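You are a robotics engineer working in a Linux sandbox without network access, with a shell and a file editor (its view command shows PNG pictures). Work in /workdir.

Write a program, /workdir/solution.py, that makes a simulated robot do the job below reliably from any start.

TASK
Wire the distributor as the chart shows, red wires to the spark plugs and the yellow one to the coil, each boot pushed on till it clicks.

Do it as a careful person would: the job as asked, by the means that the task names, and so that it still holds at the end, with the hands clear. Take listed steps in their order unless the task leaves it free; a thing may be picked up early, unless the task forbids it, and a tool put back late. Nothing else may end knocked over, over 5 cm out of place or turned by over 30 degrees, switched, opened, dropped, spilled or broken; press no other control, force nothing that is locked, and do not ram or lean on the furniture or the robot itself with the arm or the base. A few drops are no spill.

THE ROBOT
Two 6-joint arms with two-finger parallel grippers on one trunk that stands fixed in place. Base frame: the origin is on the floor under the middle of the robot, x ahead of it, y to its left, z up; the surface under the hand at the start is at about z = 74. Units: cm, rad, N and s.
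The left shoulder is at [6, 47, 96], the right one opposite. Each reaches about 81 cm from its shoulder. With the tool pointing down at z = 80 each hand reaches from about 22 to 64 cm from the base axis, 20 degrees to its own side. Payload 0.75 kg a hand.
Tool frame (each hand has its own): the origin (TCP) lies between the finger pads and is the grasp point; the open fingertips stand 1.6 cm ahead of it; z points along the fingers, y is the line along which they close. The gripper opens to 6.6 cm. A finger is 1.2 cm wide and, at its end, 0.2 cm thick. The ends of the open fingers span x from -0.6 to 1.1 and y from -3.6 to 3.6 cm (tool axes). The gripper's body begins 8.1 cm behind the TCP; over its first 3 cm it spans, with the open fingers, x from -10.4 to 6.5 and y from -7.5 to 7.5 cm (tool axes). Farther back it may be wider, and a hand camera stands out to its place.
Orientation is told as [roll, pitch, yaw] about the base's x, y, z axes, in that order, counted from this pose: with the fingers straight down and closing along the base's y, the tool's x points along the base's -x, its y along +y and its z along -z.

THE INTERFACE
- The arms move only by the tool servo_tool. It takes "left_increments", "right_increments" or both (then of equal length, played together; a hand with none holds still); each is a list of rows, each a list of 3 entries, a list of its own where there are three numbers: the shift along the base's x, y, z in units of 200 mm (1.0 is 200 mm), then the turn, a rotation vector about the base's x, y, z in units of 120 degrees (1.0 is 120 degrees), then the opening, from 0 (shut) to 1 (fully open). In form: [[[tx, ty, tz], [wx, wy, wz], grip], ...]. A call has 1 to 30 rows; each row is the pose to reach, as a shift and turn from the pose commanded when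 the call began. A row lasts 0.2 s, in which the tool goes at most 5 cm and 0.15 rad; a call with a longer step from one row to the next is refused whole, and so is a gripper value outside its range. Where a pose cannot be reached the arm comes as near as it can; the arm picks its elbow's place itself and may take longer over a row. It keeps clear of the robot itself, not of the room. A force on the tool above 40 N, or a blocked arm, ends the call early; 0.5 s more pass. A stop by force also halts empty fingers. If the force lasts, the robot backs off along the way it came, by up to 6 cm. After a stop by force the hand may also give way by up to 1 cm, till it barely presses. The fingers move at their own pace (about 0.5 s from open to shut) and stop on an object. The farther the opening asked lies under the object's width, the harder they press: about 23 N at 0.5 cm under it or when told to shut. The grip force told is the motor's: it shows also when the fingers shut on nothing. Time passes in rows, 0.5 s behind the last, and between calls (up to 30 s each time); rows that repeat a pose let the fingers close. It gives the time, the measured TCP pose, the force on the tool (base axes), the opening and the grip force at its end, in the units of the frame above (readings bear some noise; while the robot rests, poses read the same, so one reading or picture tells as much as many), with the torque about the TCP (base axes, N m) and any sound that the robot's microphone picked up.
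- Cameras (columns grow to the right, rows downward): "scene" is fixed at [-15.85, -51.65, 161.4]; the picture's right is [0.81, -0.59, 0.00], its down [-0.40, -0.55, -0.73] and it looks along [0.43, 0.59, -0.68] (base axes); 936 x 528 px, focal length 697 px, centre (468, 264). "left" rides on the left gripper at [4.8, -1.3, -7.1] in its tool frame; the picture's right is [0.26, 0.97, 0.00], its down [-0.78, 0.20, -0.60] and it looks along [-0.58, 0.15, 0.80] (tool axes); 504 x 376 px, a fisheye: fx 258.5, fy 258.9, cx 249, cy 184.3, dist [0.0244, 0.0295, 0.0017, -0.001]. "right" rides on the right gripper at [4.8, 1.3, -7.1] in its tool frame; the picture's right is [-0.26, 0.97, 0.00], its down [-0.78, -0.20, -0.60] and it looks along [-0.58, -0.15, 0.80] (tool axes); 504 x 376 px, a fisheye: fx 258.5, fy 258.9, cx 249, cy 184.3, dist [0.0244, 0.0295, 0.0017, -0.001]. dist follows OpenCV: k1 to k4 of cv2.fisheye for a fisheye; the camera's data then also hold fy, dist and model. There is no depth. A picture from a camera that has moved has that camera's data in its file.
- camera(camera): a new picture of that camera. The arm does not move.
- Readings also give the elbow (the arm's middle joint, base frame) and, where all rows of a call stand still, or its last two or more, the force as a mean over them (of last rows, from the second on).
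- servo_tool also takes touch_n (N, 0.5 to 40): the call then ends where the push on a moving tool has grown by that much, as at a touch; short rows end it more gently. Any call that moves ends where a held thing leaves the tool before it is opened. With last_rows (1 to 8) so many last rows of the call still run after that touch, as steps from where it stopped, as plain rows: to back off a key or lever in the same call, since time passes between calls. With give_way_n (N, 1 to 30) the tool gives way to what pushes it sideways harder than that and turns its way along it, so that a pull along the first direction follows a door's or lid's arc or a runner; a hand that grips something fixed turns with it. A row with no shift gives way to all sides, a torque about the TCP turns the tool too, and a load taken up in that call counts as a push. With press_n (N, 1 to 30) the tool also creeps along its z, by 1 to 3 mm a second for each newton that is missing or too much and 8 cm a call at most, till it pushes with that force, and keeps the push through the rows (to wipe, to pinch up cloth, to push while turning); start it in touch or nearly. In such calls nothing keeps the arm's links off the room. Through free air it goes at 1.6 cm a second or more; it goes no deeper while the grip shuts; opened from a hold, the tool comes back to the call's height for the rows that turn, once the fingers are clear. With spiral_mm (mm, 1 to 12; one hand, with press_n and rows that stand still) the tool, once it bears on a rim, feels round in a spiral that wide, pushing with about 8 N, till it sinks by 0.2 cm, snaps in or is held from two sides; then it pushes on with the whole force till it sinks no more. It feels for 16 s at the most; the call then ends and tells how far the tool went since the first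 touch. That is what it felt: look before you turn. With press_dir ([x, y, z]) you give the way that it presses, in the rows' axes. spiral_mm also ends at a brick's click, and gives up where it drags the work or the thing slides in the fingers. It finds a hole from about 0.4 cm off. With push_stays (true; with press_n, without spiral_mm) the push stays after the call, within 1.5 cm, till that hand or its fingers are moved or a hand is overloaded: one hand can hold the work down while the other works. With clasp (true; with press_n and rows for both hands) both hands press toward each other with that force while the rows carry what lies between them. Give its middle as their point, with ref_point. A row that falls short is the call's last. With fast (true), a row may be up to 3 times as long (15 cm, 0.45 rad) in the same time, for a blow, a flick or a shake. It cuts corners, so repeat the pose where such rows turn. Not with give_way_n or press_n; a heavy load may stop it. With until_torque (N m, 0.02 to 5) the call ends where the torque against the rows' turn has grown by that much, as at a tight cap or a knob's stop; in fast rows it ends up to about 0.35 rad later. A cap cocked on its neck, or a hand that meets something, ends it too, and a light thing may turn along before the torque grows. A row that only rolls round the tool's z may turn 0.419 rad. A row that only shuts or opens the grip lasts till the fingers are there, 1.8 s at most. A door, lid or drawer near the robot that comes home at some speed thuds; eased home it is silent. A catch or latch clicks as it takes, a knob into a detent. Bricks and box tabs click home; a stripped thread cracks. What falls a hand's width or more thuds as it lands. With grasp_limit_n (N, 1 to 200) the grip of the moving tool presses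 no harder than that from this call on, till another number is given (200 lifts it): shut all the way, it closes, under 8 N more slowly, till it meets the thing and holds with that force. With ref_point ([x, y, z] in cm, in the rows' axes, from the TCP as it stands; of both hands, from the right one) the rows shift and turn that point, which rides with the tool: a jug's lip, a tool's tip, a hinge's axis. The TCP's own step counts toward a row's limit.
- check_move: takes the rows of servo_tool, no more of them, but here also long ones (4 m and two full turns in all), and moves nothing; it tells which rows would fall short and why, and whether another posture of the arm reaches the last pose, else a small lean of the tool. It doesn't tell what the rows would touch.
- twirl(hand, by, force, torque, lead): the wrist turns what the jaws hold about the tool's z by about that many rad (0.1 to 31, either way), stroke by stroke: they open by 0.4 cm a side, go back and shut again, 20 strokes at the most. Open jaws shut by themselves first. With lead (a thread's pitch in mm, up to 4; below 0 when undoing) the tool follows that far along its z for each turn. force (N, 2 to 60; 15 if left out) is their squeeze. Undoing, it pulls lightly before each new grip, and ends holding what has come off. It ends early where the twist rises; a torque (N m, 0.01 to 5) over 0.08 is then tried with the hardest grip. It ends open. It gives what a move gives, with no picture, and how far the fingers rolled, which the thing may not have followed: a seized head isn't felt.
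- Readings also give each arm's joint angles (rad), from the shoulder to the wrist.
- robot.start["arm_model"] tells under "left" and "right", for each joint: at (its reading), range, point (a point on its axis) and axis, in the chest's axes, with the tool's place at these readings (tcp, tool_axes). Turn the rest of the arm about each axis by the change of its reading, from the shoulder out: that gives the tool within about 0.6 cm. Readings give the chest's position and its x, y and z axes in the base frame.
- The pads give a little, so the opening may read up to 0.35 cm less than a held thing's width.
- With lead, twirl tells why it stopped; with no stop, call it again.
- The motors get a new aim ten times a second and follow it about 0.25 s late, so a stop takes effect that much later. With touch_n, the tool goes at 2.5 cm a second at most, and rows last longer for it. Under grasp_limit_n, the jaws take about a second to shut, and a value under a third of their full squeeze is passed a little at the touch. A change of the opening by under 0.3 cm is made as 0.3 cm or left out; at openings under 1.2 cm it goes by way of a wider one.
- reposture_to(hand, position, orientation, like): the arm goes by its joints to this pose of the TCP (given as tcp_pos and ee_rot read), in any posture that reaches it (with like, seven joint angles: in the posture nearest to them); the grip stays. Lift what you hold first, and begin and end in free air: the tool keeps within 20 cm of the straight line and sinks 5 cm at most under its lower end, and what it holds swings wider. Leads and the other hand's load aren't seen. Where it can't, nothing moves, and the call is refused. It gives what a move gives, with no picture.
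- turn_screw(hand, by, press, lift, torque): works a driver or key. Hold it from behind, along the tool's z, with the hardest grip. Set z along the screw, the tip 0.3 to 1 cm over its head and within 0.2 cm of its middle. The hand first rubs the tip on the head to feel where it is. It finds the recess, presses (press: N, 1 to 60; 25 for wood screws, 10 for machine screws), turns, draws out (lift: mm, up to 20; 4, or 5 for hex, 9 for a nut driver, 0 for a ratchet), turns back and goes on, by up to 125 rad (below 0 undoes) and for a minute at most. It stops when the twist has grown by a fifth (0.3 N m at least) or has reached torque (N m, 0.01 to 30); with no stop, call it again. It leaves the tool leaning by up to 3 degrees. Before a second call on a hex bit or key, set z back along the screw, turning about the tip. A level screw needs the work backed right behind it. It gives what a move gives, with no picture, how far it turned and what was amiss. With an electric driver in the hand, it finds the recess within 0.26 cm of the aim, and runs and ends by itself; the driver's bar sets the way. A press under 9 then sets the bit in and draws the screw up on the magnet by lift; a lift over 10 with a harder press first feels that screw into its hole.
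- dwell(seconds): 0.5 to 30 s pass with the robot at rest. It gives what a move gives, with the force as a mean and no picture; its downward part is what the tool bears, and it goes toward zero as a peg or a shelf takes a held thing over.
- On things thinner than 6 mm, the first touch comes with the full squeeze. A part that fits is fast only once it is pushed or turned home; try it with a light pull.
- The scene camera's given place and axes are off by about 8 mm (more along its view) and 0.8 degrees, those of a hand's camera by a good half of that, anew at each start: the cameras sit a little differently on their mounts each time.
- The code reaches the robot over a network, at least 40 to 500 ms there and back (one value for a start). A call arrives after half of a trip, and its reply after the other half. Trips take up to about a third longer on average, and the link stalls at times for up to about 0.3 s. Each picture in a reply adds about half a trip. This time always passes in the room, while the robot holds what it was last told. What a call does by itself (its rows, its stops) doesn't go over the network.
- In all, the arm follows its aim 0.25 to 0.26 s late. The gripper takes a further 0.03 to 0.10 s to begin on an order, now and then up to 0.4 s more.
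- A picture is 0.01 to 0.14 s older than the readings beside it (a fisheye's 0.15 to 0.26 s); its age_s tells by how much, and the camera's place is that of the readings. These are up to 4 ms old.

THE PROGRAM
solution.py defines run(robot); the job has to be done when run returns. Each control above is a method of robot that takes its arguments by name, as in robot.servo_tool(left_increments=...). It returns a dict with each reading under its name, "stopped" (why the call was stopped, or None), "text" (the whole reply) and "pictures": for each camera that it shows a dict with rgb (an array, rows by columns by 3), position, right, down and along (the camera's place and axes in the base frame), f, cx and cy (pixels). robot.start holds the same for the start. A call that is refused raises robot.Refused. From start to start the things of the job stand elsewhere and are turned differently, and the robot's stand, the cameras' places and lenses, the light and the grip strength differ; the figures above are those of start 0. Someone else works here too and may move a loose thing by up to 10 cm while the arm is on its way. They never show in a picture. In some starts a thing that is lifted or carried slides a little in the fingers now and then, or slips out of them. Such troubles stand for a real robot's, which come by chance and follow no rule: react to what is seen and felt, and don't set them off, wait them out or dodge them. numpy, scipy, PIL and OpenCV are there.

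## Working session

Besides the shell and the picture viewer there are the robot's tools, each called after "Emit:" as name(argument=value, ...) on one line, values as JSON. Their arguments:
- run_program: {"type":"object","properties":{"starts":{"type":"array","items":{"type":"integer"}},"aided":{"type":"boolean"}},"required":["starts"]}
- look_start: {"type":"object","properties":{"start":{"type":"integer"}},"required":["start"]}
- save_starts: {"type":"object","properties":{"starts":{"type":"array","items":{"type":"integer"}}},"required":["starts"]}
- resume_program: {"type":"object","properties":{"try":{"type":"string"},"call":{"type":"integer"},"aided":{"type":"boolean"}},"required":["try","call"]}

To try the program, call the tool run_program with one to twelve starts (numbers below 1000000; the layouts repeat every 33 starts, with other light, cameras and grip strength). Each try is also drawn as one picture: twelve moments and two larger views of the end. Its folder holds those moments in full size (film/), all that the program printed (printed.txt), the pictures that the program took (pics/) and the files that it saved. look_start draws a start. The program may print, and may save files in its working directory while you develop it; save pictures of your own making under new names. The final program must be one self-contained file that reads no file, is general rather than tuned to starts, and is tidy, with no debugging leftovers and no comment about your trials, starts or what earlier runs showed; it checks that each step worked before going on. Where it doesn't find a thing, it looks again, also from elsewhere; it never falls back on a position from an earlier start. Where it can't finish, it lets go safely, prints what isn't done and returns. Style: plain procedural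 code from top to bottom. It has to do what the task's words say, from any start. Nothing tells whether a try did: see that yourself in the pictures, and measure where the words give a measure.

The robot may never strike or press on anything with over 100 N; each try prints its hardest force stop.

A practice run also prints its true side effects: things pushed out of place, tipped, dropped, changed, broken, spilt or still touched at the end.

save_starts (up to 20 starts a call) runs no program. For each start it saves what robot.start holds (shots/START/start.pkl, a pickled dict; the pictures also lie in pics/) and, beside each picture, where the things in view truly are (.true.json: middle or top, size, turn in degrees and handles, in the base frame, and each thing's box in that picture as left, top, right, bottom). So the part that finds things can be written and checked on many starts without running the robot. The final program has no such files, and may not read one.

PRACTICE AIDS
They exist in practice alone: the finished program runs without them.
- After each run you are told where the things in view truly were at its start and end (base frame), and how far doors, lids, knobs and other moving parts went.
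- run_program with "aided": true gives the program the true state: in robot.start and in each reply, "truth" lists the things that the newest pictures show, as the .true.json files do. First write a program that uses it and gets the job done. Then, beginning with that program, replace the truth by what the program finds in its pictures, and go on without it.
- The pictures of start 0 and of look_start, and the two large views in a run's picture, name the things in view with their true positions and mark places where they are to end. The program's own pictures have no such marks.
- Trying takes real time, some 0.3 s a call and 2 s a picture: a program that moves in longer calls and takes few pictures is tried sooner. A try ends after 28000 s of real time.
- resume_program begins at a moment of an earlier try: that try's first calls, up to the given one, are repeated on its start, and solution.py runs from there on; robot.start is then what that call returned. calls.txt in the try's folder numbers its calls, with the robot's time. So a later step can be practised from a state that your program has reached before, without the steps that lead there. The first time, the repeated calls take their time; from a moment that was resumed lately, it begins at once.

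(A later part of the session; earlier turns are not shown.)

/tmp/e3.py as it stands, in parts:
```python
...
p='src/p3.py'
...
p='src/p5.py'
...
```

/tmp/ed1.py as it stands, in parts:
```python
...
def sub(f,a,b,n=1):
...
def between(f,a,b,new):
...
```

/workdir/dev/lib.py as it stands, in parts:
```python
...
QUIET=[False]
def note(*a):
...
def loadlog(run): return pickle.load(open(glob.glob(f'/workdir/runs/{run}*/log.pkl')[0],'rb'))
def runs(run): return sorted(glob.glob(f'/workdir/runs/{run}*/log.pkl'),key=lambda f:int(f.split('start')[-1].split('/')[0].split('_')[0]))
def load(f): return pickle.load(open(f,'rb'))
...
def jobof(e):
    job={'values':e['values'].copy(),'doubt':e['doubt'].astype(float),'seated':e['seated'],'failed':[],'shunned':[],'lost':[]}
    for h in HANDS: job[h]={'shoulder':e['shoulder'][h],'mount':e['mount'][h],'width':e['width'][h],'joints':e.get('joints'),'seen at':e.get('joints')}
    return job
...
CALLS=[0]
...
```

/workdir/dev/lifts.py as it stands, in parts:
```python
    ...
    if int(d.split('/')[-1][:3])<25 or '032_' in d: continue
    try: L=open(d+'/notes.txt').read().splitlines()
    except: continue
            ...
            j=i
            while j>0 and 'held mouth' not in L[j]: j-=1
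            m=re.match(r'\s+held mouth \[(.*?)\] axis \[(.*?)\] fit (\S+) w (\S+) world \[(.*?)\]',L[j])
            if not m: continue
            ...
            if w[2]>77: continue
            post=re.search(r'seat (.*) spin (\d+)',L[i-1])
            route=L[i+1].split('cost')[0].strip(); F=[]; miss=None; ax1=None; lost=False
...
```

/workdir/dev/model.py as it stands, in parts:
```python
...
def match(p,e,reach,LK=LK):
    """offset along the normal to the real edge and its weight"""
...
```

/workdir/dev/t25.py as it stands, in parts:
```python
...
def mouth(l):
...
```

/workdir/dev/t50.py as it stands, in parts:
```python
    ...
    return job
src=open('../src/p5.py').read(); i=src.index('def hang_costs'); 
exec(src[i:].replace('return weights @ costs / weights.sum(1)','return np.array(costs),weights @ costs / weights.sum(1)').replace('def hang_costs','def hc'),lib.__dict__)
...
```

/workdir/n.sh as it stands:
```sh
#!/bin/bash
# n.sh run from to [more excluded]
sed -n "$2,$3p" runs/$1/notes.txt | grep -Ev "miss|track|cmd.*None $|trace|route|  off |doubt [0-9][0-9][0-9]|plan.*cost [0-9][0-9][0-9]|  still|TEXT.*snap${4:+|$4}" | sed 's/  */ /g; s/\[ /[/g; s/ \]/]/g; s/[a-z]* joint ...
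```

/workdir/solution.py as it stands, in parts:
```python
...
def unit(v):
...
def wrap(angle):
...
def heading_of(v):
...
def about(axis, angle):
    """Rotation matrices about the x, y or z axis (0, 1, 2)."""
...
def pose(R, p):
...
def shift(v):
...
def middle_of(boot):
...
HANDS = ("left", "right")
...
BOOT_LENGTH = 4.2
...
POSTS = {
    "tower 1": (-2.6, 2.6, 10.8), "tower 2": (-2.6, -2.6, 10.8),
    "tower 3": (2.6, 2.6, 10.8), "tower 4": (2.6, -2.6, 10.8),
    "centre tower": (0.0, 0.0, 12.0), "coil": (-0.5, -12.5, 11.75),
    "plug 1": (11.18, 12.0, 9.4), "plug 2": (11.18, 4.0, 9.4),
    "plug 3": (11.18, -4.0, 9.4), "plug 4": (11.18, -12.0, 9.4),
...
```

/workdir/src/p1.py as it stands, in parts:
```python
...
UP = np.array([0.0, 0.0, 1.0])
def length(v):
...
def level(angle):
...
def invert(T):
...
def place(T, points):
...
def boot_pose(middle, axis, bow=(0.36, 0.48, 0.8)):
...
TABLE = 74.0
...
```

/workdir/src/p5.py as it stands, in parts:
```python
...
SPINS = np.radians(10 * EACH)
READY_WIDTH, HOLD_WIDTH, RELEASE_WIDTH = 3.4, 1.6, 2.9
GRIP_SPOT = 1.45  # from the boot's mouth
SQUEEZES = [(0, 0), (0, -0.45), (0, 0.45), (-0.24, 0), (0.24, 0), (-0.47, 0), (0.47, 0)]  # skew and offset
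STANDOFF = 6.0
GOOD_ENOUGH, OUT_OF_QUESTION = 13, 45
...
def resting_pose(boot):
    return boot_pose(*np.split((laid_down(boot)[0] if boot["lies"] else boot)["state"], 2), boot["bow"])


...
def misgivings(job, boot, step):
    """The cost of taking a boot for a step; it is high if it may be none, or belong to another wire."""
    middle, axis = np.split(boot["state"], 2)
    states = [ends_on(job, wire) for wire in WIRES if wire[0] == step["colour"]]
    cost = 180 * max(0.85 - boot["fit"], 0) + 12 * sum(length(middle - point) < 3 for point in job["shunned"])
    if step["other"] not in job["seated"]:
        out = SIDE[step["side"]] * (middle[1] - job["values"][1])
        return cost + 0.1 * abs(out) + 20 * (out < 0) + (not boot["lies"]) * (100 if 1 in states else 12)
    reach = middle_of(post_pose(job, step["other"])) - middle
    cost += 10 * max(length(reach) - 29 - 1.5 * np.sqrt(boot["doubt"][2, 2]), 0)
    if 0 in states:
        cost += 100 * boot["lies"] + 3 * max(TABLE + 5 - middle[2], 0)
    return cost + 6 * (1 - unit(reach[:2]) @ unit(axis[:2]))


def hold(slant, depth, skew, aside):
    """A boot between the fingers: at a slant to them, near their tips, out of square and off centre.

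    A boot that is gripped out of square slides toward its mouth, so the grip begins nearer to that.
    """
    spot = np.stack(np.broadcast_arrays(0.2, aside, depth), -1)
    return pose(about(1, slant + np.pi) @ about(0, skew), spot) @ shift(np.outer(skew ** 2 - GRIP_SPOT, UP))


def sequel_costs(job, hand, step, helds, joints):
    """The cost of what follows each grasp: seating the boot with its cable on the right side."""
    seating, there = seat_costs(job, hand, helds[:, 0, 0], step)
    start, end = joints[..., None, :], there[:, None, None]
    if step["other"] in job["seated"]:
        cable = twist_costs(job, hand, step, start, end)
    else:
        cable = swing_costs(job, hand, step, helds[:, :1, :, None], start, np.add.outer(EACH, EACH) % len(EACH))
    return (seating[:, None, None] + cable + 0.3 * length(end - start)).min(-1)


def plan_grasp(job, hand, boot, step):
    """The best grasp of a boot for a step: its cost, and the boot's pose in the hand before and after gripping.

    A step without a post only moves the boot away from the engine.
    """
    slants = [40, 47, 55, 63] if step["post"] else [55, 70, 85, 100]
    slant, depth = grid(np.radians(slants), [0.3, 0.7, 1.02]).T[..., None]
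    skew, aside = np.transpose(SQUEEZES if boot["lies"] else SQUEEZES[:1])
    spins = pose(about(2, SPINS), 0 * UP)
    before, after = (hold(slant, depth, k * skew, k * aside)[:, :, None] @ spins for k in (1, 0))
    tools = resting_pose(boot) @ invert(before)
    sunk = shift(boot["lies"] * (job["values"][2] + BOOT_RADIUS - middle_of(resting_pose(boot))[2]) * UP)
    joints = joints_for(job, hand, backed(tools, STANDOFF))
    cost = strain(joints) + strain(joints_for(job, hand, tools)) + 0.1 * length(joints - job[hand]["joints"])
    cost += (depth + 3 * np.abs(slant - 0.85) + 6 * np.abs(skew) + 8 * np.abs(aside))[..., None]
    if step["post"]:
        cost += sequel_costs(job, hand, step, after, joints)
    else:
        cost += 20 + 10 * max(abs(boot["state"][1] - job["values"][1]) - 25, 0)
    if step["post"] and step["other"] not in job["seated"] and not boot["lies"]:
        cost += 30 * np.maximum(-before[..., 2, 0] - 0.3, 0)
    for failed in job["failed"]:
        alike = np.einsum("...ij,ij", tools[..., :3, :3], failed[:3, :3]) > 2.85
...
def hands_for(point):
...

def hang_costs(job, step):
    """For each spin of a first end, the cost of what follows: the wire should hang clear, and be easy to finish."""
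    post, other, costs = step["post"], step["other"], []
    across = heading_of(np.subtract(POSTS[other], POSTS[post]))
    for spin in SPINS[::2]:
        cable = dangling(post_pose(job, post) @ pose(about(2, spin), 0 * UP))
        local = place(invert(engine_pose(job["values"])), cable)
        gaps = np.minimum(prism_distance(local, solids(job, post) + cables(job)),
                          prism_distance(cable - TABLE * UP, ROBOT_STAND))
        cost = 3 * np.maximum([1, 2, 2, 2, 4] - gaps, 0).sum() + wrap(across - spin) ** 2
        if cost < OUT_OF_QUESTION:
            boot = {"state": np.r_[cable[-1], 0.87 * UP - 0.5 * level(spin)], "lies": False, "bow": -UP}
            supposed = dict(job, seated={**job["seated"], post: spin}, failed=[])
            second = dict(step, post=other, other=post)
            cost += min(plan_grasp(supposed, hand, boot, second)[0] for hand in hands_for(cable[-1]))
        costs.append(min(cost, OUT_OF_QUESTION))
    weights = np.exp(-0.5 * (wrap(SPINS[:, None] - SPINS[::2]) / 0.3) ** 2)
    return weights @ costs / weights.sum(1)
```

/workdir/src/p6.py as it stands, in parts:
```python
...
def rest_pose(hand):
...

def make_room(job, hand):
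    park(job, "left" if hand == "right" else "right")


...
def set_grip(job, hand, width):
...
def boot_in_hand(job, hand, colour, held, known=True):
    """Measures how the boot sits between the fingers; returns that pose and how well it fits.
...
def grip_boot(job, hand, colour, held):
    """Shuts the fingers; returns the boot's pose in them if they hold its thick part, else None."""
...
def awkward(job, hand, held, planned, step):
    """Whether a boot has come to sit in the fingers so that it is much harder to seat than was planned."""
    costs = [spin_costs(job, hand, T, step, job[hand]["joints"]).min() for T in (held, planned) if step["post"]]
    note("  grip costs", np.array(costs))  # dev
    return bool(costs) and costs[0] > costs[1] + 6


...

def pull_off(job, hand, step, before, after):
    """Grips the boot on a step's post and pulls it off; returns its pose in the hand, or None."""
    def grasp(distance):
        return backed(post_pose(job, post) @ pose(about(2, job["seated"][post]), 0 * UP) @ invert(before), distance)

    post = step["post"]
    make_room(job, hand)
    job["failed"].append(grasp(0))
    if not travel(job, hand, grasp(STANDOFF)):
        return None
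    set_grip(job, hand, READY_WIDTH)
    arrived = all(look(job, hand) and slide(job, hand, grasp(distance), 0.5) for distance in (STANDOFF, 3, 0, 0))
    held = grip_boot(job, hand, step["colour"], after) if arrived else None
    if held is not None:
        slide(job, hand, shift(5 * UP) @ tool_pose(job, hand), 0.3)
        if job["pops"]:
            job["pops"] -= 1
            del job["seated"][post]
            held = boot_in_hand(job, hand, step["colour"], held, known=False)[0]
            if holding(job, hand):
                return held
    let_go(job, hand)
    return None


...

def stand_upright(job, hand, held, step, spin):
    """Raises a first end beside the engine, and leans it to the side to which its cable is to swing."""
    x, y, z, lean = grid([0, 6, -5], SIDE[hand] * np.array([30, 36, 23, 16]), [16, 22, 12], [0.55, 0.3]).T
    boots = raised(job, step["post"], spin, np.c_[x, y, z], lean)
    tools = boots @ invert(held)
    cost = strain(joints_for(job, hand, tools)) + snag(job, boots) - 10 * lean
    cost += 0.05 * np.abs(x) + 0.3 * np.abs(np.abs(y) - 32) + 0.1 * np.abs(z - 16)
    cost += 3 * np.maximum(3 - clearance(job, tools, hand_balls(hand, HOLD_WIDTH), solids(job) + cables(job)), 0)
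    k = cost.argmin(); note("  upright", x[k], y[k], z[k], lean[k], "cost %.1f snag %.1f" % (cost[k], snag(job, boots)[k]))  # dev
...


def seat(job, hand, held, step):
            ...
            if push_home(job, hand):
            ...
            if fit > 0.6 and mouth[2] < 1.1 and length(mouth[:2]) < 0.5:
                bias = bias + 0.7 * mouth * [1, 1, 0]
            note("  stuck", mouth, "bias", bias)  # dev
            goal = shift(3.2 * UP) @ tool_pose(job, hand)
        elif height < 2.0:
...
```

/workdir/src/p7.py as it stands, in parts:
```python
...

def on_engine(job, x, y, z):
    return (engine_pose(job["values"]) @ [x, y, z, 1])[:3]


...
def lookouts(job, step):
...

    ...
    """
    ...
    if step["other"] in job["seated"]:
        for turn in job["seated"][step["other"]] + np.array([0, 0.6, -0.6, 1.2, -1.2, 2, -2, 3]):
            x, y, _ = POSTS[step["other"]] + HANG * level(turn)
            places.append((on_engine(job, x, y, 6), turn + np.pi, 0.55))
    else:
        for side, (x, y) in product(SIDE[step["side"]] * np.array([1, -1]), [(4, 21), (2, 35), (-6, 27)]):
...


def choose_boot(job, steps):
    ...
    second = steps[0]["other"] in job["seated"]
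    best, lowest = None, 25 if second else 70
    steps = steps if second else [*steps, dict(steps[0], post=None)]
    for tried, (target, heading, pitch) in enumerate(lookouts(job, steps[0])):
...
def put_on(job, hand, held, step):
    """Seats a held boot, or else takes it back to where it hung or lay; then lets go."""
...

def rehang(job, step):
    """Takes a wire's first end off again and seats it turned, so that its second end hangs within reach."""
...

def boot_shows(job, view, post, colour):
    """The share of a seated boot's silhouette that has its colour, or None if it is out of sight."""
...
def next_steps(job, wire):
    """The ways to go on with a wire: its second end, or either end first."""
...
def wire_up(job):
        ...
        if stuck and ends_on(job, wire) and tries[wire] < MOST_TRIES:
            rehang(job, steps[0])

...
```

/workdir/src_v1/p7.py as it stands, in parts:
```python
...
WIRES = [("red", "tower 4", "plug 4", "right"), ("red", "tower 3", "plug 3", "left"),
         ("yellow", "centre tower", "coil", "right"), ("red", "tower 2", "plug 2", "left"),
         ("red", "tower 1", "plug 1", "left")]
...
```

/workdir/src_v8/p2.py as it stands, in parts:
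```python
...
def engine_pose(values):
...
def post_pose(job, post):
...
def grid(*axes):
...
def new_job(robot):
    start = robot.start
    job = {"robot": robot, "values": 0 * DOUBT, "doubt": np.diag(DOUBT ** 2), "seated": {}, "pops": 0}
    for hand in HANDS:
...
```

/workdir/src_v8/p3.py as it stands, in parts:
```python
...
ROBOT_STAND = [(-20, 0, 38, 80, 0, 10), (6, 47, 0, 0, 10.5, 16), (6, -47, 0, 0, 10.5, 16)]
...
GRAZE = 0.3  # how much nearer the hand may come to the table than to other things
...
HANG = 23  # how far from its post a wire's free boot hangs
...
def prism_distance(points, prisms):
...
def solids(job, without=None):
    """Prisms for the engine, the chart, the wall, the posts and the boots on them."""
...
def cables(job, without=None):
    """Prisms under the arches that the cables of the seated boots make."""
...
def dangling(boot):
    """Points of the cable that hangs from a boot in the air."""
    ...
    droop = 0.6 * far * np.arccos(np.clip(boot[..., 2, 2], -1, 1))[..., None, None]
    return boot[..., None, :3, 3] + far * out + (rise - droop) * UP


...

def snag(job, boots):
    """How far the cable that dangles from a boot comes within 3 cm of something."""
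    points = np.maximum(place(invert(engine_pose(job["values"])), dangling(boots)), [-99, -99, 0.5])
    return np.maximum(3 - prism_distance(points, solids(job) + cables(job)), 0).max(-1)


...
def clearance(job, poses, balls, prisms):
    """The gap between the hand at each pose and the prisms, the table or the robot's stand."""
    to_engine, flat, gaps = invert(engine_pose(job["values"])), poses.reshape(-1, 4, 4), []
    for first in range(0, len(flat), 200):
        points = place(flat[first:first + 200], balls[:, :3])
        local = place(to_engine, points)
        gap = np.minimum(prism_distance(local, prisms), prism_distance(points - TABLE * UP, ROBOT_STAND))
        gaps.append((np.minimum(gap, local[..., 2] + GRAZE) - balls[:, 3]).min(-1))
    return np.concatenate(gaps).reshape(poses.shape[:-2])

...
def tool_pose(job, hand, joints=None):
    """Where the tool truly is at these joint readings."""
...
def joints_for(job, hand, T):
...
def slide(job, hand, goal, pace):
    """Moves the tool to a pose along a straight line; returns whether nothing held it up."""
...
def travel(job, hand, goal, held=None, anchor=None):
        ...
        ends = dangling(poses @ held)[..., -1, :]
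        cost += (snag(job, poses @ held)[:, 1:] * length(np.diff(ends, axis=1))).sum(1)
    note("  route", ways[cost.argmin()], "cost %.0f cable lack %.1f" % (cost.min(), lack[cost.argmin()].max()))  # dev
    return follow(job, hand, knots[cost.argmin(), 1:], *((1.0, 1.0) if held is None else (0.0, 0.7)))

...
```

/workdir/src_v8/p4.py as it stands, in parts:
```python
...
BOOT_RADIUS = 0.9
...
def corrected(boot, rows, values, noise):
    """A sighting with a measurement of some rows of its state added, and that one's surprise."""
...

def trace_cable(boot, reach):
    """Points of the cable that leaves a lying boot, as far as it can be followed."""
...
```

```bash
cd /workdir && cp -r src src_v9 && python - <<'E'
exec(open('/tmp/ed1.py').read())
sub('src/p3.py','''    return boot[..., None, :3, 3] + far * out + (rise - droop) * UP
''','''    points = boot[..., None, :3, 3] + far * out + (rise - droop) * UP
    return points + np.maximum(TABLE + 0.5 - points[..., 2:], 0) * (UP + 0.3 * out)
''')
sub('src/p3.py','''def snag(job, boots):
    """How far the cable that dangles from a boot comes within 3 cm of something."""
    points = np.maximum(place(invert(engine_pose(job["values"])), dangling(boots)), [-99, -99, 0.5])
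    return np.maximum(3 - prism_distance(points, solids(job) + cables(job)), 0).max(-1)
''','''def room_at(job, points, prisms):
    """The distance of points from the prisms and the robot's stand."""
    local = place(invert(engine_pose(job["values"])), points)
    return np.minimum(prism_distance(local, prisms), prism_distance(points - TABLE * UP, ROBOT_STAND))


def snag(job, boots):
    """How far the cable that dangles from a boot comes within 3 cm of something."""
    return np.maximum(3 - room_at(job, dangling(boots), solids(job) + cables(job)), 0).max(-1)
''')
sub('src/p3.py','''    to_engine, flat, gaps = invert(engine_pose(job["values"])), poses.reshape(-1, 4, 4), []
    for first in range(0, len(flat), 200):
        points = place(flat[first:first + 200], balls[:, :3])
        local = place(to_engine, points)
        gap = np.minimum(prism_distance(local, prisms), prism_distance(points - TABLE * UP, ROBOT_STAND))
        gaps.append((np.minimum(gap, local[..., 2] + GRAZE) - balls[:, 3]).min(-1))
''','''    flat, gaps = poses.reshape(-1, 4, 4), []
    for first in range(0, len(flat), 200):
        points = place(flat[first:first + 200], balls[:, :3])
        gap = np.minimum(room_at(job, points, prisms), points[..., 2] - job["values"][2] + GRAZE)
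        gaps.append((gap - balls[:, 3]).min(-1))
''')
sub('src/p5.py','''        local = place(invert(engine_pose(job["values"])), cable)
        gaps = np.minimum(prism_distance(local, solids(job, post) + cables(job)),
                          prism_distance(cable - TABLE * UP, ROBOT_STAND))
''','''        gaps = room_at(job, cable, solids(job, post) + cables(job))
''')
E
cat > dev/t60.py <<'E'
from lib import *
import re
ns={}
for f in sorted(glob.glob('/workdir/src_v9/p[0-9].py')): exec(compile(open(f).read(),f,'exec'),ns)
OUT=[]
ns['note']=lambda *a: OUT.append(a); note=ns['note']
ns['follow']=follow=lambda *a,**k: False
for f in runs('033')+runs('031')+runs('030'):
    L=load(f); N=open(f.replace('log.pkl','notes.txt')).read().splitlines()
    name=f.split('/')[-2]
    for i,l in enumerate(N):
        if not l.startswith('  upright'): continue
        j=i
        while 'held mouth' not in N[j]: j-=1
        m=re.match(r'\s+held mouth \[(.*?)\] axis \[(.*?)\] fit (\S+) w (\S+) world \[(.*?)\]',N[j])
        mo,ax,w=[np.array(m[k].split(),float) for k in (1,2,5)]
        if w[2]>77: continue
        post,spin=re.search(r'seat (.*) spin (\d+)',N[i-1]).groups(); spin=np.radians(float(spin))
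        best=None
        for k,e in enumerate(L):
            if 'joints' not in e or e['width'][e['camera']]>2.1: continue
            job=jobof(e); T=tool_pose(job,e['camera'])
            d=length((T@[*(mo+2.1*ax),1])[:3]-w[:3])
            if best is None or d<best[0]: best=(d,k,job,e['camera'],T)
        d,k,job,hand,T=best
        nxt=[e for e in L[k+1:k+4] if e['camera']==hand]
        if d>0.2 or not nxt: continue
        T2=tool_pose(jobof(nxt[0]),hand)
        held=boot_pose(mo+2.1*ax,ax,T2[:3,:3].T@level(spin))
        res=[]
        for fn in (ns['stand_upright'],stand_upright):
            OUT.clear(); fn(job,hand,held,{'post':post},spin); res.append((tuple(OUT[0][1:5]),tuple(OUT[1][1])))
        far=w[:2]+29*w[3:5]
        if res[0]!=res[1] or far[0]<27: print(name,post,w[:2].round(),far.round(),N[i+1][8:22],[[float(x) for x in r[0]+r[1]] for r in res])
E
cd dev && python t60.py | sed 's/\.0//g' | cut -c1-170
```

```text
  upright 0 30 16 0.55 cost -4.9 snag 0
  route [0 0 1 0] cost 50 cable lack 0Traceback (most recent call last):
  File "/workdir/dev/t60.py", line 32, in <module>
    OUT.clear(); fn(job,hand,held,{'post':post},spin); res.append((tuple(OUT[0][1:5]),tuple(OUT[1][1])))
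                 ~~^^^^^^^^^^^^^^^^^^^^^^^^^^^^^^^^^^
  File "/workdir/src/p6.py", line 258, in stand_upright
    if travel(job, hand, tools[cost.argmin()], held):
       ~~~~~~^^^^^^^^^^^^^^^^^^^^^^^^^^^^^^^^^^^^^^^
  File "/workdir/src/p3.py", line 217, in travel
    return follow(job, hand, knots[cost.argmin(), 1:], *((1.0, 1.0) if held is None else (0.0, 0.7)))
  File "/workdir/src/p3.py", line 160, in follow
    aims, lag = [], arm["joints"] - arm["aim"]
                                    ~~~^^^^^^^
KeyError: 'aim'
```

```bash
cd /workdir/dev && sed -i "s/^ns\['follow'\]=follow=lambda \*a,\*\*k: False/ns['follow']=lambda *a,**k: False\nimport lib; lib.follow=ns['follow']; lib.note=note/" t60.py && python t60.py | sed 's/\.0//g' | cut -c1-170
```

```text
033_start299 coil [ 56. -24.] [ 28. -17.] [18 10  1  0]  [[0, -30, 16, 0.55, 18, 10, 1, 0], [0, -30, 16, 0.55, 0, 0, 1, 6]]
033_start300 coil [ 51. -14.] [ 24. -24.] [5 0 1 6] cost [[0, -30, 16, 0.55, 5, 0, 1, 6], [0, -30, 16, 0.55, 18, 0, 1, 6]]
033_start300 plug 1 [52. 43.] [24. 37.] [18  0  1  0]  [[0, 30, 16, 0.55, 18, 0, 1, 0], [0, 30, 16, 0.55, 18, 0, 1, 0]]
033_start301 plug 3 [62. 38.] [34. 34.] [11  0  0  0]  [[0, 30, 16, 0.55, 11, 0, 0, 0], [0, 30, 16, 0.55, 5, 0, 0, 0]]
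033_start301 coil [ 65. -18.] [ 36. -19.] [18 10  1  0]  [[0, -30, 16, 0.55, 18, 10, 1, 6], [0, -30, 16, 0.55, 0, 0, 1, 6]]
033_start302 plug 1 [49. 48.] [22. 40.] [18  0  1  0]  [[0, 30, 16, 0.55, 18, 0, 1, 0], [0, 30, 16, 0.55, 18, 4, 1, 0]]
033_start303 coil [ 58. -23.] [ 29. -18.] [18 10  1  0]  [[0, -30, 16, 0.55, 18, 10, 1, 0], [0, -30, 16, 0.55, 0, 0, 1, 6]]
033_start304 coil [ 52. -15.] [ 23. -18.] [18  4  1  0]  [[0, -30, 16, 0.55, 18, 4, 1, 0], [0, -30, 16, 0.55, 5, 0, 1, 6]]
033_start306 tower 3 [60. 33.] [31. 35.] [5 0 0 0] cost [[0, 30, 16, 0.55, 5, 0, 0, 0], [0, 30, 16, 0.55, 0, 0, 1, 0]]
033_start307 tower 3 [29. 34.] [58. 32.] [18  0  1  0]  [[-5, 30, 12, 0.55, 18, 0, 1, 0], [-5, 30, 12, 0.55, 18, 4, 1, 0]]
033_start307 coil [ 56. -22.] [ 27. -22.] [18  0  1  6]  [[0, -30, 16, 0.55, 18, 0, 1, 6], [0, -30, 16, 0.55, 11, 0, 1, 6]]
031_start182 coil [ 56. -18.] [ 27. -13.] [11  0  1  6]  [[0, -30, 16, 0.55, 5, 0, 1, 6], [0, -30, 16, 0.55, 5, 0, 1, 6]]
031_start184 coil [ 61. -21.] [ 32. -21.] [18 10  1  0]  [[0, -30, 16, 0.55, 18, 10, 1, 0], [0, -30, 16, 0.55, 0, 0, 1, 6]]
031_start185 coil [ 58. -20.] [ 29. -17.] [18 10  1  6]  [[0, -30, 16, 0.55, 18, 10, 1, 6], [0, -30, 16, 0.55, 0, 0, 1, 6]]
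031_start194 tower 3 [60. 28.] [31. 28.] [5 0 0 0] cost [[0, 30, 16, 0.55, 5, 0, 0, 0], [0, 30, 16, 0.55, 0, 0, 1, 0]]
031_start195 plug 3 [55. 38.] [26. 37.] [18  0  1  0]  [[0, 30, 16, 0.55, 18, 0, 1, 0], [0, 30, 16, 0.55, 18, 0, 1, 0]]
031_start196 tower 3 [61. 28.] [32. 31.] [5 0 1 0] cost [[0, 30, 16, 0.55, 5, 0, 1, 0], [0, 30, 16, 0.55, 0, 0, 1, 0]]
031_start197 tower 3 [56. 27.] [27. 27.] [18  0  1  0]  [[0, 30, 16, 0.55, 18, 0, 1, 0], [0, 30, 16, 0.55, 5, 0, 1, 6]]
031_start197 tower 2 [33. 23.] [62. 20.] [0 0 0 0] cost [[0, 30, 16, 0.55, 0, 0, 0, 0], [0, 30, 16, 0.55, 0, 0, 1, 0]]
030_start165 coil [ 55. -10.] [ 28. -18.] [18 10  1  6]  [[0, -30, 16, 0.55, 18, 10, 1, 6], [0, -30, 16, 0.55, 18, 0, 0, 6]]
030_start167 coil [ 56. -25.] [ 28. -17.] [18 10  1  0]  [[0, -30, 16, 0.55, 18, 10, 1, 0], [0, -30, 16, 0.55, 0, 0, 1, 6]]
030_start168 coil [ 51. -14.] [ 24. -25.] [5 0 1 6] cost [[0, -30, 16, 0.55, 11, 10, 1, 6], [0, -30, 16, 0.55, 11, 10, 1, 6]]
030_start168 coil [ 36. -20.] [15. -0.] [11  0  1  6]  [[0, -30, 16, 0.55, 18, 0, 1, 6], [0, -30, 16, 0.55, 18, 0, 1, 6]]
030_start168 coil [ 32. -33.] [24. -5.] [18 10  1  6]  [[0, -30, 16, 0.55, 18, 10, 1, 6], [0, -30, 16, 0.55, 18, 10, 1, 6]]
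030_start171 coil [ 58. -23.] [ 29. -18.] [18 10  1  0]  [[0, -30, 16, 0.55, 18, 10, 1, 0], [0, -30, 16, 0.55, 0, 0, 1, 6]]
030_start172 coil [ 52. -15.] [ 23. -19.] [11  0  1  6]  [[0, -30, 16, 0.55, 11, 0, 1, 6], [0, -30, 16, 0.55, 5, 0, 1, 6]]
030_start175 tower 3 [29. 34.] [58. 32.] [18  0  1  0]  [[-5, 30, 12, 0.55, 18, 0, 1, 0], [-5, 30, 12, 0.55, 18, 4, 1, 0]]
030_start181 tower 3 [60. 34.] [31. 32.] [11  0  0  0]  [[0, 30, 16, 0.55, 11, 0, 0, 0], [0, 30, 16, 0.55, 5, 0, 0, 0]]
030_start182 coil [ 56. -17.] [ 27. -13.] [5 0 1 6] cost [[0, -30, 16, 0.55, 5, 0, 1, 6], [0, -30, 16, 0.55, 5, 0, 1, 6]]
```

```bash
cd /workdir && python - <<'E'
exec(open('/tmp/ed1.py').read())
sub('src/p3.py','''    points = boot[..., None, :3, 3] + far * out + (rise - droop) * UP
    return points + np.maximum(TABLE + 0.5 - points[..., 2:], 0) * (UP + 0.3 * out)
''','''    return np.maximum(boot[..., None, :3, 3] + far * out + (rise - droop) * UP, [-np.inf, -np.inf, TABLE + 0.5])
''')
sub('src/p3.py','''    return np.maximum(3 - room_at(job, dangling(boots), solids(job) + cables(job)), 0).max(-1)
''','''    points = place(invert(engine_pose(job["values"])), dangling(boots))
    return np.maximum(3 - prism_distance(points, solids(job) + cables(job)), 0).max(-1)
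''')
sub('src/p3.py','''        cost += (snag(job, poses @ held)[:, 1:] * length(np.diff(ends, axis=1))).sum(1)
''','''        cost += (snag(job, poses @ held)[:, 1:] * length(np.diff(ends, axis=1))).sum(1)
        globals().update(DBG=(ways, cost.copy(), ends))
''')
E
cat > dev/t61.py <<'E'
src=open('t60.py').read()
src=src.replace("if res[0]!=res[1] or far[0]<27: print(name,post,w[:2].round(),far.round(),N[i+1][8:22],[[float(x) for x in r[0]+r[1]] for r in res])",
"""if far[0]<29:
            ways,cost,ends=lib.DBG; g=prism_distance(ends-TABLE*UP,ROBOT_STAND).min(1); s=''
            for r in (0,5,11,18):
                k=np.flatnonzero(ways[:,0]==r); k=k[cost[k].argmin()]; s+=' | %d: %.0f g%.1f'%(r,cost[k],g[k])
            print(name[4:],post,far.round(),N[i+1][8:21],res[0]==res[1],s)""")
exec(src)
E
cd dev && python t61.py | cut -c1-170
```

```text
start297 coil [ 28. -17.] [18 10  1  6] True  | 0: 142 g9.3 | 5: 133 g6.5 | 11: 126 g6.7 | 18: 119 g7.0
start299 coil [ 28. -17.] [18 10  1  0] False  | 0: 89 g9.1 | 5: 91 g9.2 | 11: 93 g9.3 | 18: 94 g14.1
start300 coil [ 24. -24.] [5 0 1 6] cos True  | 0: 90 g3.6 | 5: 89 g3.7 | 11: 91 g1.8 | 18: 92 g2.1
start300 plug 1 [24. 37.] [18  0  1  0] True  | 0: 80 g3.8 | 5: 83 g3.7 | 11: 79 g3.8 | 18: 69 g4.6
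start302 plug 1 [22. 40.] [18  0  1  0] True  | 0: 117 g0.9 | 5: 93 g0.6 | 11: 91 g0.3 | 18: 79 g1.7
start304 coil [ 23. -18.] [18  4  1  0] True  | 0: 91 g5.2 | 5: 90 g5.0 | 11: 88 g4.8 | 18: 87 g7.4
start307 coil [ 27. -22.] [18  0  1  6] True  | 0: 133 g12.1 | 5: 98 g11.9 | 11: 89 g7.7 | 18: 88 g7.6
start308 coil [ 29. -24.] [5 0 1 6] cos True  | 0: 85 g8.5 | 5: 83 g8.7 | 11: 87 g9.1 | 18: 92 g8.2
start182 coil [ 27. -13.] [11  0  1  6] True  | 0: 96 g8.8 | 5: 90 g8.8 | 11: 94 g8.9 | 18: 103 g8.7
start186 coil [ 29. -33.] [0 0 1 6] cos True  | 0: 86 g8.5 | 5: 89 g8.5 | 11: 89 g7.9 | 18: 94 g8.3
start195 plug 3 [26. 37.] [18  0  1  0] True  | 0: 74 g9.0 | 5: 72 g9.0 | 11: 67 g9.0 | 18: 65 g9.0
start197 tower 3 [27. 27.] [18  0  1  0] True  | 0: 95 g11.0 | 5: 89 g10.7 | 11: 88 g10.4 | 18: 87 g12.9
start165 coil [ 28. -18.] [18 10  1  6] True  | 0: 146 g6.0 | 5: 131 g6.1 | 11: 123 g6.3 | 18: 118 g6.6
start167 coil [ 28. -17.] [18 10  1  0] False  | 0: 87 g9.1 | 5: 90 g9.1 | 11: 92 g9.2 | 18: 92 g14.0
start168 coil [ 24. -25.] [5 0 1 6] cos True  | 0: 114 g3.6 | 5: 106 g3.6 | 11: 105 g3.7 | 18: 106 g4.1
start168 coil [15. -0.] [11  0  1  6] True  | 0: 80 g-0.3 | 5: 73 g-0.3 | 11: 66 g-0.3 | 18: 66 g-0.3
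start168 coil [24. -5.] [18 10  1  6] True  | 0: 101 g4.0 | 5: 104 g4.0 | 11: 99 g4.0 | 18: 93 g4.0
start172 coil [ 23. -19.] [11  0  1  6] True  | 0: 89 g5.1 | 5: 88 g4.9 | 11: 86 g4.6 | 18: 88 g7.2
start175 coil [ 27. -23.] [0 0 1 6] cos True  | 0: 69 g8.0 | 5: 73 g7.8 | 11: 75 g11.3 | 18: 72 g11.1
start177 plug 3 [29. 29.] [5 0 0 0] cos True  | 0: 60 g8.5 | 5: 57 g8.5 | 11: 78 g8.5 | 18: 122 g8.5
start179 plug 4 [ 28. -17.] [0 0 0 0] cos True  | 0: 42 g9.0 | 5: 43 g8.8 | 11: 44 g8.6 | 18: 49 g8.5
start182 coil [ 27. -13.] [5 0 1 6] cos True  | 0: 109 g9.3 | 5: 108 g9.4 | 11: 115 g9.7 | 18: 123 g10.2
```

```bash
cd /workdir && W=150 ./n.sh 033_start307 600 1400 'again|grip costs|push|held|over|cmd|upright|check|pop|doubt [3-9][0-9]\.' | head -n 60; python dev/pics.py 033_start307 125 620 4 scene >/dev/null
```

```text
=== step rehang ['plug 4'] call 242
 plan right cost 8.5
 seat plug 4 spin 200 cost 6.6
=== result plug 4 True 
=== step ['tower 4'] call 276
 option [50.68 2.4 95.67 -0.61 0.55 -0.58] doubt 27.2 fit 0.73  TRUE [47.7, 6.0, 85.5] y-50 t1
=== step rehang ['plug 4'] call 308
 plan right cost 10.2
 seat plug 4 spin 180 cost 9.3
 seat plug 4 spin 170 cost 7.8
=== result plug 4 True 
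=== step ['tower 4'] call 345
=== step rehang ['plug 4'] call 379
 plan right cost 8.5
 seat plug 4 spin 200 cost 6.5
=== result plug 4 True 
=== step ['tower 4'] call 413
=== step rehang ['plug 4'] call 445
 plan right cost 10.2
 seat plug 4 spin 170 cost 8.5
=== result plug 4 True 
=== step ['tower 4'] call 480
 option [28.26 2.32 76.22 -0.01 -0.09 1.] doubt 14.0 fit 0.98  TRUE [28.4, 2.0, 76.4] y-4 t5
=== step rehang ['plug 4'] call 514
 plan right cost 8.5
 seat plug 4 spin 200 cost 6.4
=== result plug 4 True 
=== step ['tower 4'] call 548
```

View /workdir/tmp_f.png

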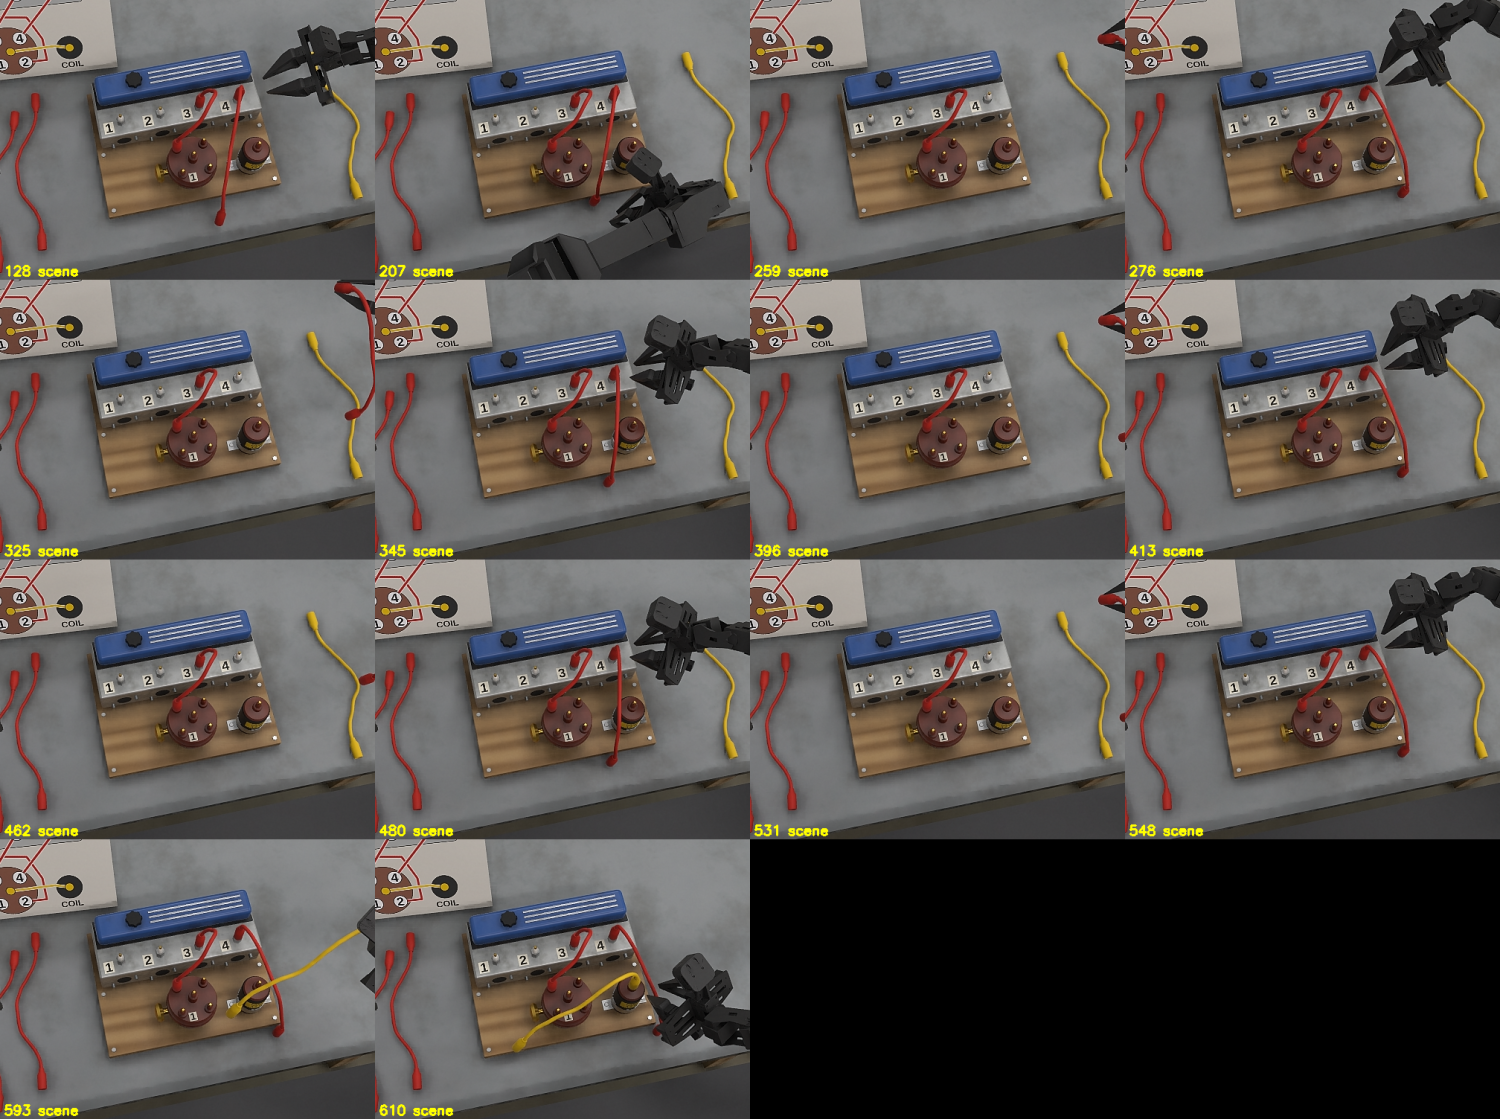

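```bash
cd /workdir && python - <<'E'
exec(open('/tmp/ed1.py').read())
# C: lift high beside the stand
sub('src/p3.py','''        globals().update(DBG=(ways, cost.copy(), ends))
''','''        if ends[0, 0, 2] < TABLE + 1 and prism_distance(ends[0, 0] - TABLE * UP, ROBOT_STAND) < 16:
            cost -= 2 * rise[:, 0]  # a low way would push the far end under the stand
''')
# A: fingertips clear of the mouth
between('src/p5.py','def hold(slant','def sequel_costs','''def overhang(held):
    """How far the fingertips reach past a held boot's mouth, where they would land on the post's shoulder."""
    return ((held[..., :3, 3] - FINGERTIP) * held[..., :3, 2]).sum(-1)


def hold(slant, depth, spare, skew, aside):
    """A boot between the fingers: at a slant, near their tips, with its mouth to spare, out of square and off centre.

    A boot that is gripped out of square slides toward its mouth, so the grip begins nearer to that.
    """
    spot = pose(about(1, slant + np.pi) @ about(0, skew), np.stack(np.broadcast_arrays(0.2, aside, depth), -1))
    along = np.maximum(GRIP_SPOT, overhang(spot) + spare) - skew ** 2
    return spot @ shift(-along[..., None] * UP)


''')
sub('src/p5.py','''GRIP_SPOT = 1.45  # from the boot's mouth
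''','''GRIP_SPOT = 1.45  # from the boot's mouth
FINGERTIP = np.array([0.8, 0, 1.6])  # the corner that is nearest to the mouth
''')
sub('src/p5.py','''    slant, depth = grid(np.radians(slants), [0.3, 0.7, 1.02]).T[..., None]
''','''    spares = [0.35] if boot["lies"] or boot["state"][2] > TABLE + 4.5 else [0.35, 1.0]
    slant, depth, spare = grid(np.radians(slants), [0.3, 0.7, 1.02], spares).T[..., None]
''')
sub('src/p5.py','hold(slant, depth, k * skew, k * aside)','hold(slant, depth, spare, k * skew, k * aside)')
sub('src/p5.py','''(depth + 3 * np.abs(slant - 0.85) + 6''','''(depth + 3 * np.abs(slant - 0.85) + 4 * (spare - spares[0]) + 6''')
sub('src/p6.py','''    return bool(costs) and costs[0] > costs[1] + 6''','''    return bool(costs) and (costs[0] > costs[1] + 6 or overhang(held) > 0.05)''')
# B: regrip on the post
sub('src/p6.py','''def stand_upright(''','''def grip_higher(job, hand, held):
    """Grips a boot that is nearly home anew, farther from its mouth; returns its pose in the hand."""
    boot = tool_pose(job, hand) @ held
    set_grip(job, hand, HOLD_WIDTH + 0.7)
    slide(job, hand, shift((overhang(held) + 0.5) * UP) @ tool_pose(job, hand), 0.3)
    set_grip(job, hand, 0)
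    note("  higher", overhang(held), overhang(invert(tool_pose(job, hand)) @ boot))  # dev
    return invert(tool_pose(job, hand)) @ boot


def stand_upright(''')
sub('src/p6.py','''                bias = bias + 0.7 * mouth * [1, 1, 0]
''','''                bias = bias + 0.7 * mouth * [1, 1, 0]
                held = grip_higher(job, hand, seen) if mouth[2] < overhang(seen) + 0.3 else seen
''')
# E: low boots
sub('src/p4.py','''def trace_cable(''','''def propped_up(boot):
    """The sighting as a boot that reaches no lower than the table."""
    upright = abs(unit(boot["state"][3:])[2])
    lowest = TABLE + BOOT_LENGTH / 2 * upright + BOOT_RADIUS * np.sqrt(max(1 - upright ** 2, 0))
    return boot if boot["state"][2] > lowest else corrected(boot, [2], lowest, 0.01)[0]


def trace_cable(''')
sub('src/p5.py','''if boot["lies"] else boot)["state"], 2)''','''if boot["lies"] else propped_up(boot))["state"], 2)''')
sub('src/p5.py','''    return cost + 6 * (1 - unit(reach[:2]) @ unit(axis[:2]))''','''    return cost + min(6, 14 * length(axis[:2])) * (1 - unit(reach[:2]) @ unit(axis[:2]))''')
sub('src/p7.py','''        for turn in job["seated"][step["other"]] + np.array([0, 0.6, -0.6, 1.2, -1.2, 2, -2, 3]):
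            x, y, _ = POSTS[step["other"]] + HANG * level(turn)
            places.append((on_engine(job, x, y, 6), turn + np.pi, 0.55))
''','''        for turn, sideways in SECOND_END_VIEWS + [job["seated"][step["other"]], 0]:
            x, y, _ = POSTS[step["other"]] + HANG * level(turn)
            places.append((on_engine(job, x, y, 6), turn + np.pi + sideways, 0.95 if sideways else 0.55))
''')
sub('src/p7.py','''

def on_engine(''','''# Round the post from where a second end should hang, and round that place for a low view from the side.
SECOND_END_VIEWS = np.array([(0, 0), (0.6, 0), (-0.6, 0), (0, 1), (0, -1), (1.2, 0), (-1.2, 0), (2, 0), (-2, 0), (3, 0)])


def on_engine(''')
sub('src/p7.py','''    best, lowest = None, 25 if second else 70
''','''    best, lowest = None, 25 + 4 * len(failed_hangs(job, steps[0])) if second else 70
''')
# D: rehang
between('src/p5.py','def hang_costs(','    weights = np.exp','''def failed_hangs(job, step):
    return [(post, spin) for post, spin in job["hung"] if post in (step["post"], step["other"])]


def hang_costs(job, step):
    """For each spin of a first end, the cost of what follows: the wire should hang clear, and be easy to finish.

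    Directions that failed are avoided, and a wire that failed twice is taken to sag down to the table.
    """
    post, other, costs, failed = step["post"], step["other"], [], failed_hangs(job, step)
    across = heading_of(np.subtract(POSTS[other], POSTS[post]))
    for spin in SPINS[::2]:
        cable = dangling(post_pose(job, post) @ pose(about(2, spin) @ about(1, 0.5 * (len(failed) > 1)), 0 * UP))
        cable[-1, 2] = max(cable[-1, 2], TABLE + 2.5)
        gaps = room_at(job, cable, solids(job, post) + cables(job))
        cost = 3 * np.maximum([1, 2, 2, 2, 4] - gaps, 0).sum() + wrap(across - spin) ** 2
        if cost < OUT_OF_QUESTION:
            boot = {"state": np.r_[cable[-1], 0.87 * UP - 0.5 * level(spin)], "lies": False, "bow": -UP}
            supposed = dict(job, seated={**job["seated"], post: spin}, failed=[])
            second = dict(step, post=other, other=post)
            cost += min(plan_grasp(supposed, hand, boot, second)[0] for hand in hands_for(cable[-1]))
        costs.append(min(cost, OUT_OF_QUESTION))
    shun = sum(6 * np.maximum(1 - np.abs(wrap(SPINS - spin)) / 0.6, 0) for name, spin in failed if name == post)
''')
sub('src/p5.py','    return weights @ costs / weights.sum(1)','    return weights @ costs / weights.sum(1) + shun')
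sub('src/p2.py','''"seated": {}, "pops": 0}''','''"seated": {}, "hung": [], "pops": 0}''')
between('src/p7.py','def rehang(','def boot_shows(','''def rehang(job, wire, post):
    """Takes a wire's first end off again and seats it otherwise, so that its second end hangs within reach."""
    note("=== step rehang", [post], "call", CALLS[0])  # dev
    hangs = job["seated"][post]
    job["hung"].append((post, hangs))
    bare = dict(job, seated={name: spin for name, spin in job["seated"].items() if name != post})
    boot = {"state": np.r_[middle_of(post_pose(job, post)), UP], "lies": False, "bow": level(hangs + job["values"][3])}
    plans = [(hand, step, *plan_grasp(bare, hand, boot, step))
             for hand, step in product(hands_for(boot["state"]), next_steps(bare, wire))]
    hand, step, cost, *grasp = min(plans, key=lambda plan: plan[2] + 8 * (plan[0] != wire[3]))
    note("  plan", hand, step["post"], "cost %.1f" % cost)  # dev
    held = pull_off(job, hand, post, step["colour"], *grasp) if cost < OUT_OF_QUESTION else None
    if held is not None:
        job["failed"], job["shunned"] = [], []
        put_on(job, hand, held, step)


''')
sub('src/p7.py','rehang(job, steps[0])','rehang(job, wire, steps[0]["other"])')
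sub('src/p6.py','''def pull_off(job, hand, step, before, after):
    """Grips the boot on a step's post and''','''def pull_off(job, hand, post, colour, before, after):
    """Grips the boot on a post and''')
sub('src/p6.py','''    post = step["post"]
    make_room(job, hand)
    job["failed"].append(grasp(0))''','''    make_room(job, hand)
    job["failed"].append(grasp(0))''')
sub('src/p6.py','''grip_boot(job, hand, step["colour"], after) if arrived''','''grip_boot(job, hand, colour, after) if arrived''')
sub('src/p6.py','''boot_in_hand(job, hand, step["colour"], held, known=False)[0]''','''boot_in_hand(job, hand, colour, held, known=False)[0]''')
sub('dev/lib.py',"'lost':[]}","'lost':[],'hung':[]}")
E
python build.py final && python -m pyflakes solution.py; awk 'length>120{print FILENAME": "FNR}' solution.py
cat > dev/t62.py <<'E'
from lib import *
QUIET[0]=True
for run in ('033_start300','033_start307','033_start306'):
    L=loadlog(run); e=L[30]; job=jobof(e)
    for h in HANDS: job[h]['joints']=joints_for(job,h,rest_pose(h))
    job['seated']={}
    print(run,job['values'][:2])
    for wire in WIRES:
        c,t,p,side=wire; s=''
        for hung in ([],[(t,9),(p,9)]):
            for a,b in ((t,p),(p,t)):
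                job['hung']=[]
                import lib
                lib.failed_hangs=lambda job,step:[('x',0)]*len(hung)
                h=hang_costs(job,{'colour':c,'post':a,'other':b,'side':side}); k=h.argmin()
                s+=' | %s%s %d: %.0f (%d<22)'%('SAG ' if hung else '',a[0]+a[-1],10*k,h[k],(h<22).sum())
        print(s)
        job['seated']={**job['seated'],t:0,p:0}
E
cd dev && python t62.py
```

```text
solution.py: 1120
solution.py: 1498
033_start300 [32.29 14.66]
 | t3 260: 8 (11<22) | p3 130: 4 (17<22) | SAG t3 80: 13 (9<22) | SAG p3 250: 14 (5<22)
 | t4 280: 3 (9<22) | p4 230: 7 (10<22) | SAG t4 280: 5 (7<22) | SAG p4 230: 10 (10<22)
 | cr 270: 3 (9<22) | cl 90: 10 (4<22) | SAG cr 270: 5 (11<22) | SAG cl 320: 20 (2<22)
 | t2 80: 10 (5<22) | p2 130: 6 (10<22) | SAG t2 90: 19 (2<22) | SAG p2 110: 8 (10<22)
 | t1 80: 6 (6<22) | p1 140: 4 (15<22) | SAG t1 80: 7 (5<22) | SAG p1 130: 7 (10<22)
033_start307 [36.07 10.4 ]
 | t3 260: 7 (14<22) | p3 130: 4 (21<22) | SAG t3 80: 16 (9<22) | SAG p3 190: 12 (12<22)
 | t4 280: 3 (11<22) | p4 200: 5 (17<22) | SAG t4 270: 5 (8<22) | SAG p4 210: 9 (13<22)
 | cr 270: 2 (13<22) | cl 100: 6 (9<22) | SAG cr 260: 4 (10<22) | SAG cl 290: 16 (7<22)
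 | t2 90: 7 (7<22) | p2 150: 5 (16<22) | SAG t2 100: 15 (4<22) | SAG p2 110: 8 (12<22)
 | t1 80: 5 (8<22) | p1 170: 3 (16<22) | SAG t1 80: 6 (7<22) | SAG p1 160: 5 (14<22)
033_start306 [41.11  5.4 ]
 | t3 250: 5 (18<22) | p3 180: 4 (21<22) | SAG t3 240: 14 (13<22) | SAG p3 190: 10 (12<22)
 | t4 270: 3 (14<22) | p4 190: 5 (16<22) | SAG t4 270: 5 (11<22) | SAG p4 210: 9 (13<22)
 | cr 260: 1 (17<22) | cl 110: 3 (18<22) | SAG cr 250: 3 (12<22) | SAG cl 130: 15 (12<22)
 | t2 100: 5 (8<22) | p2 150: 4 (16<22) | SAG t2 100: 13 (6<22) | SAG p2 160: 8 (13<22)
 | t1 90: 3 (9<22) | p1 170: 3 (16<22) | SAG t1 80: 6 (8<22) | SAG p1 170: 4 (14<22)
python3.13: No module named pyflakes
```

```bash
cd /workdir && python - <<'E'
exec(open('/tmp/ed1.py').read())
sub('src/p5.py','''"""A boot between the fingers: at a slant, near their tips, with its mouth to spare, out of square and off centre.

    A boot that is gripped out of square slides toward its mouth, so the grip begins nearer to that.''','''"""A boot between the fingers: at a slant to them, near their tips, out of square and off centre.

    Its mouth stands out from them by at least `spare`.  A boot that is gripped out of square slides
    toward its mouth, so the grip begins nearer to that.''')
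sub('src/p7.py','''SECOND_END_VIEWS = np.array([(0, 0), (0.6, 0), (-0.6, 0), (0, 1), (0, -1), (1.2, 0), (-1.2, 0), (2, 0), (-2, 0), (3, 0)])''','''HANG_VIEWS = np.array([(0, 0), (0.6, 0), (-0.6, 0), (0, 1), (0, -1), (1.2, 0), (-1.2, 0), (2, 0), (-2, 0), (3, 0)])''')
sub('src/p7.py','SECOND_END_VIEWS','HANG_VIEWS')
E
python build.py final; awk 'length>120{print FILENAME": "FNR": "$0}' solution.py
cat > dev/x_bend.py <<'E'

_seat,_push,_hold,_awk,_fit=seat,push_home,hold,awkward,fit_end
X={'refuse':False,'done':set(),'near':False}
def _which(job):
    k=int(abs(job['robot'].start['left_tcp_pos'][0])*100+abs(job['robot'].start['right_tcp_pos'][1])*100)%5
    return [WIRES[k],WIRES[(k+2)%5]],WIRES[(k+1)%5]
def seat(job,hand,held,step):
    w=[w for w in _which(job)[0] if step['post'] in w]
    X['refuse']=bool(w) and step['other'] in job['seated'] and w[0] not in X['done']
    if X['refuse']: X['done'].add(w[0])
    return _seat(job,hand,held,step)
def push_home(job,hand):
    if X['refuse']:
        job['robot'].dwell(seconds=10); return False
    return _push(job,hand)
def fit_end(job,steps):
    X['near']=steps[0]['post'] in _which(job)[1] and job['searches']==0
    try: return _fit(job,steps)
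    finally: X['near']=False
def hold(slant,depth,spare,skew,aside):
    h=_hold(slant,depth,spare,skew,aside)
    return h@shift((-0.3+overhang(h))[...,None]*-UP) if X['near'] else h
def awkward(*a): return False if X['near'] else _awk(*a)
E
python build.py dev dev/x_bend.py; cd dev; python - <<'E'
from lib import *
h=hold(np.radians([[40],[55]]),np.array([[0.3],[1.02]]),np.array([[.35],[.35]]),np.array([0,.4]),np.array([0,0]))
print(overhang(h), overhang(h@shift((-0.3+overhang(h))[...,None]*-UP)))
E
```

```text
solution.py: 1121:     cost += (depth + 3 * np.abs(slant - 0.85) + 4 * (spare - spares[0]) + 6 * np.abs(skew) + 8 * np.abs(aside))[..., None]
[[-0.35 -0.19]
 [-0.63 -0.53]] [[0.3 0.3]
 [0.3 0.3]]
```

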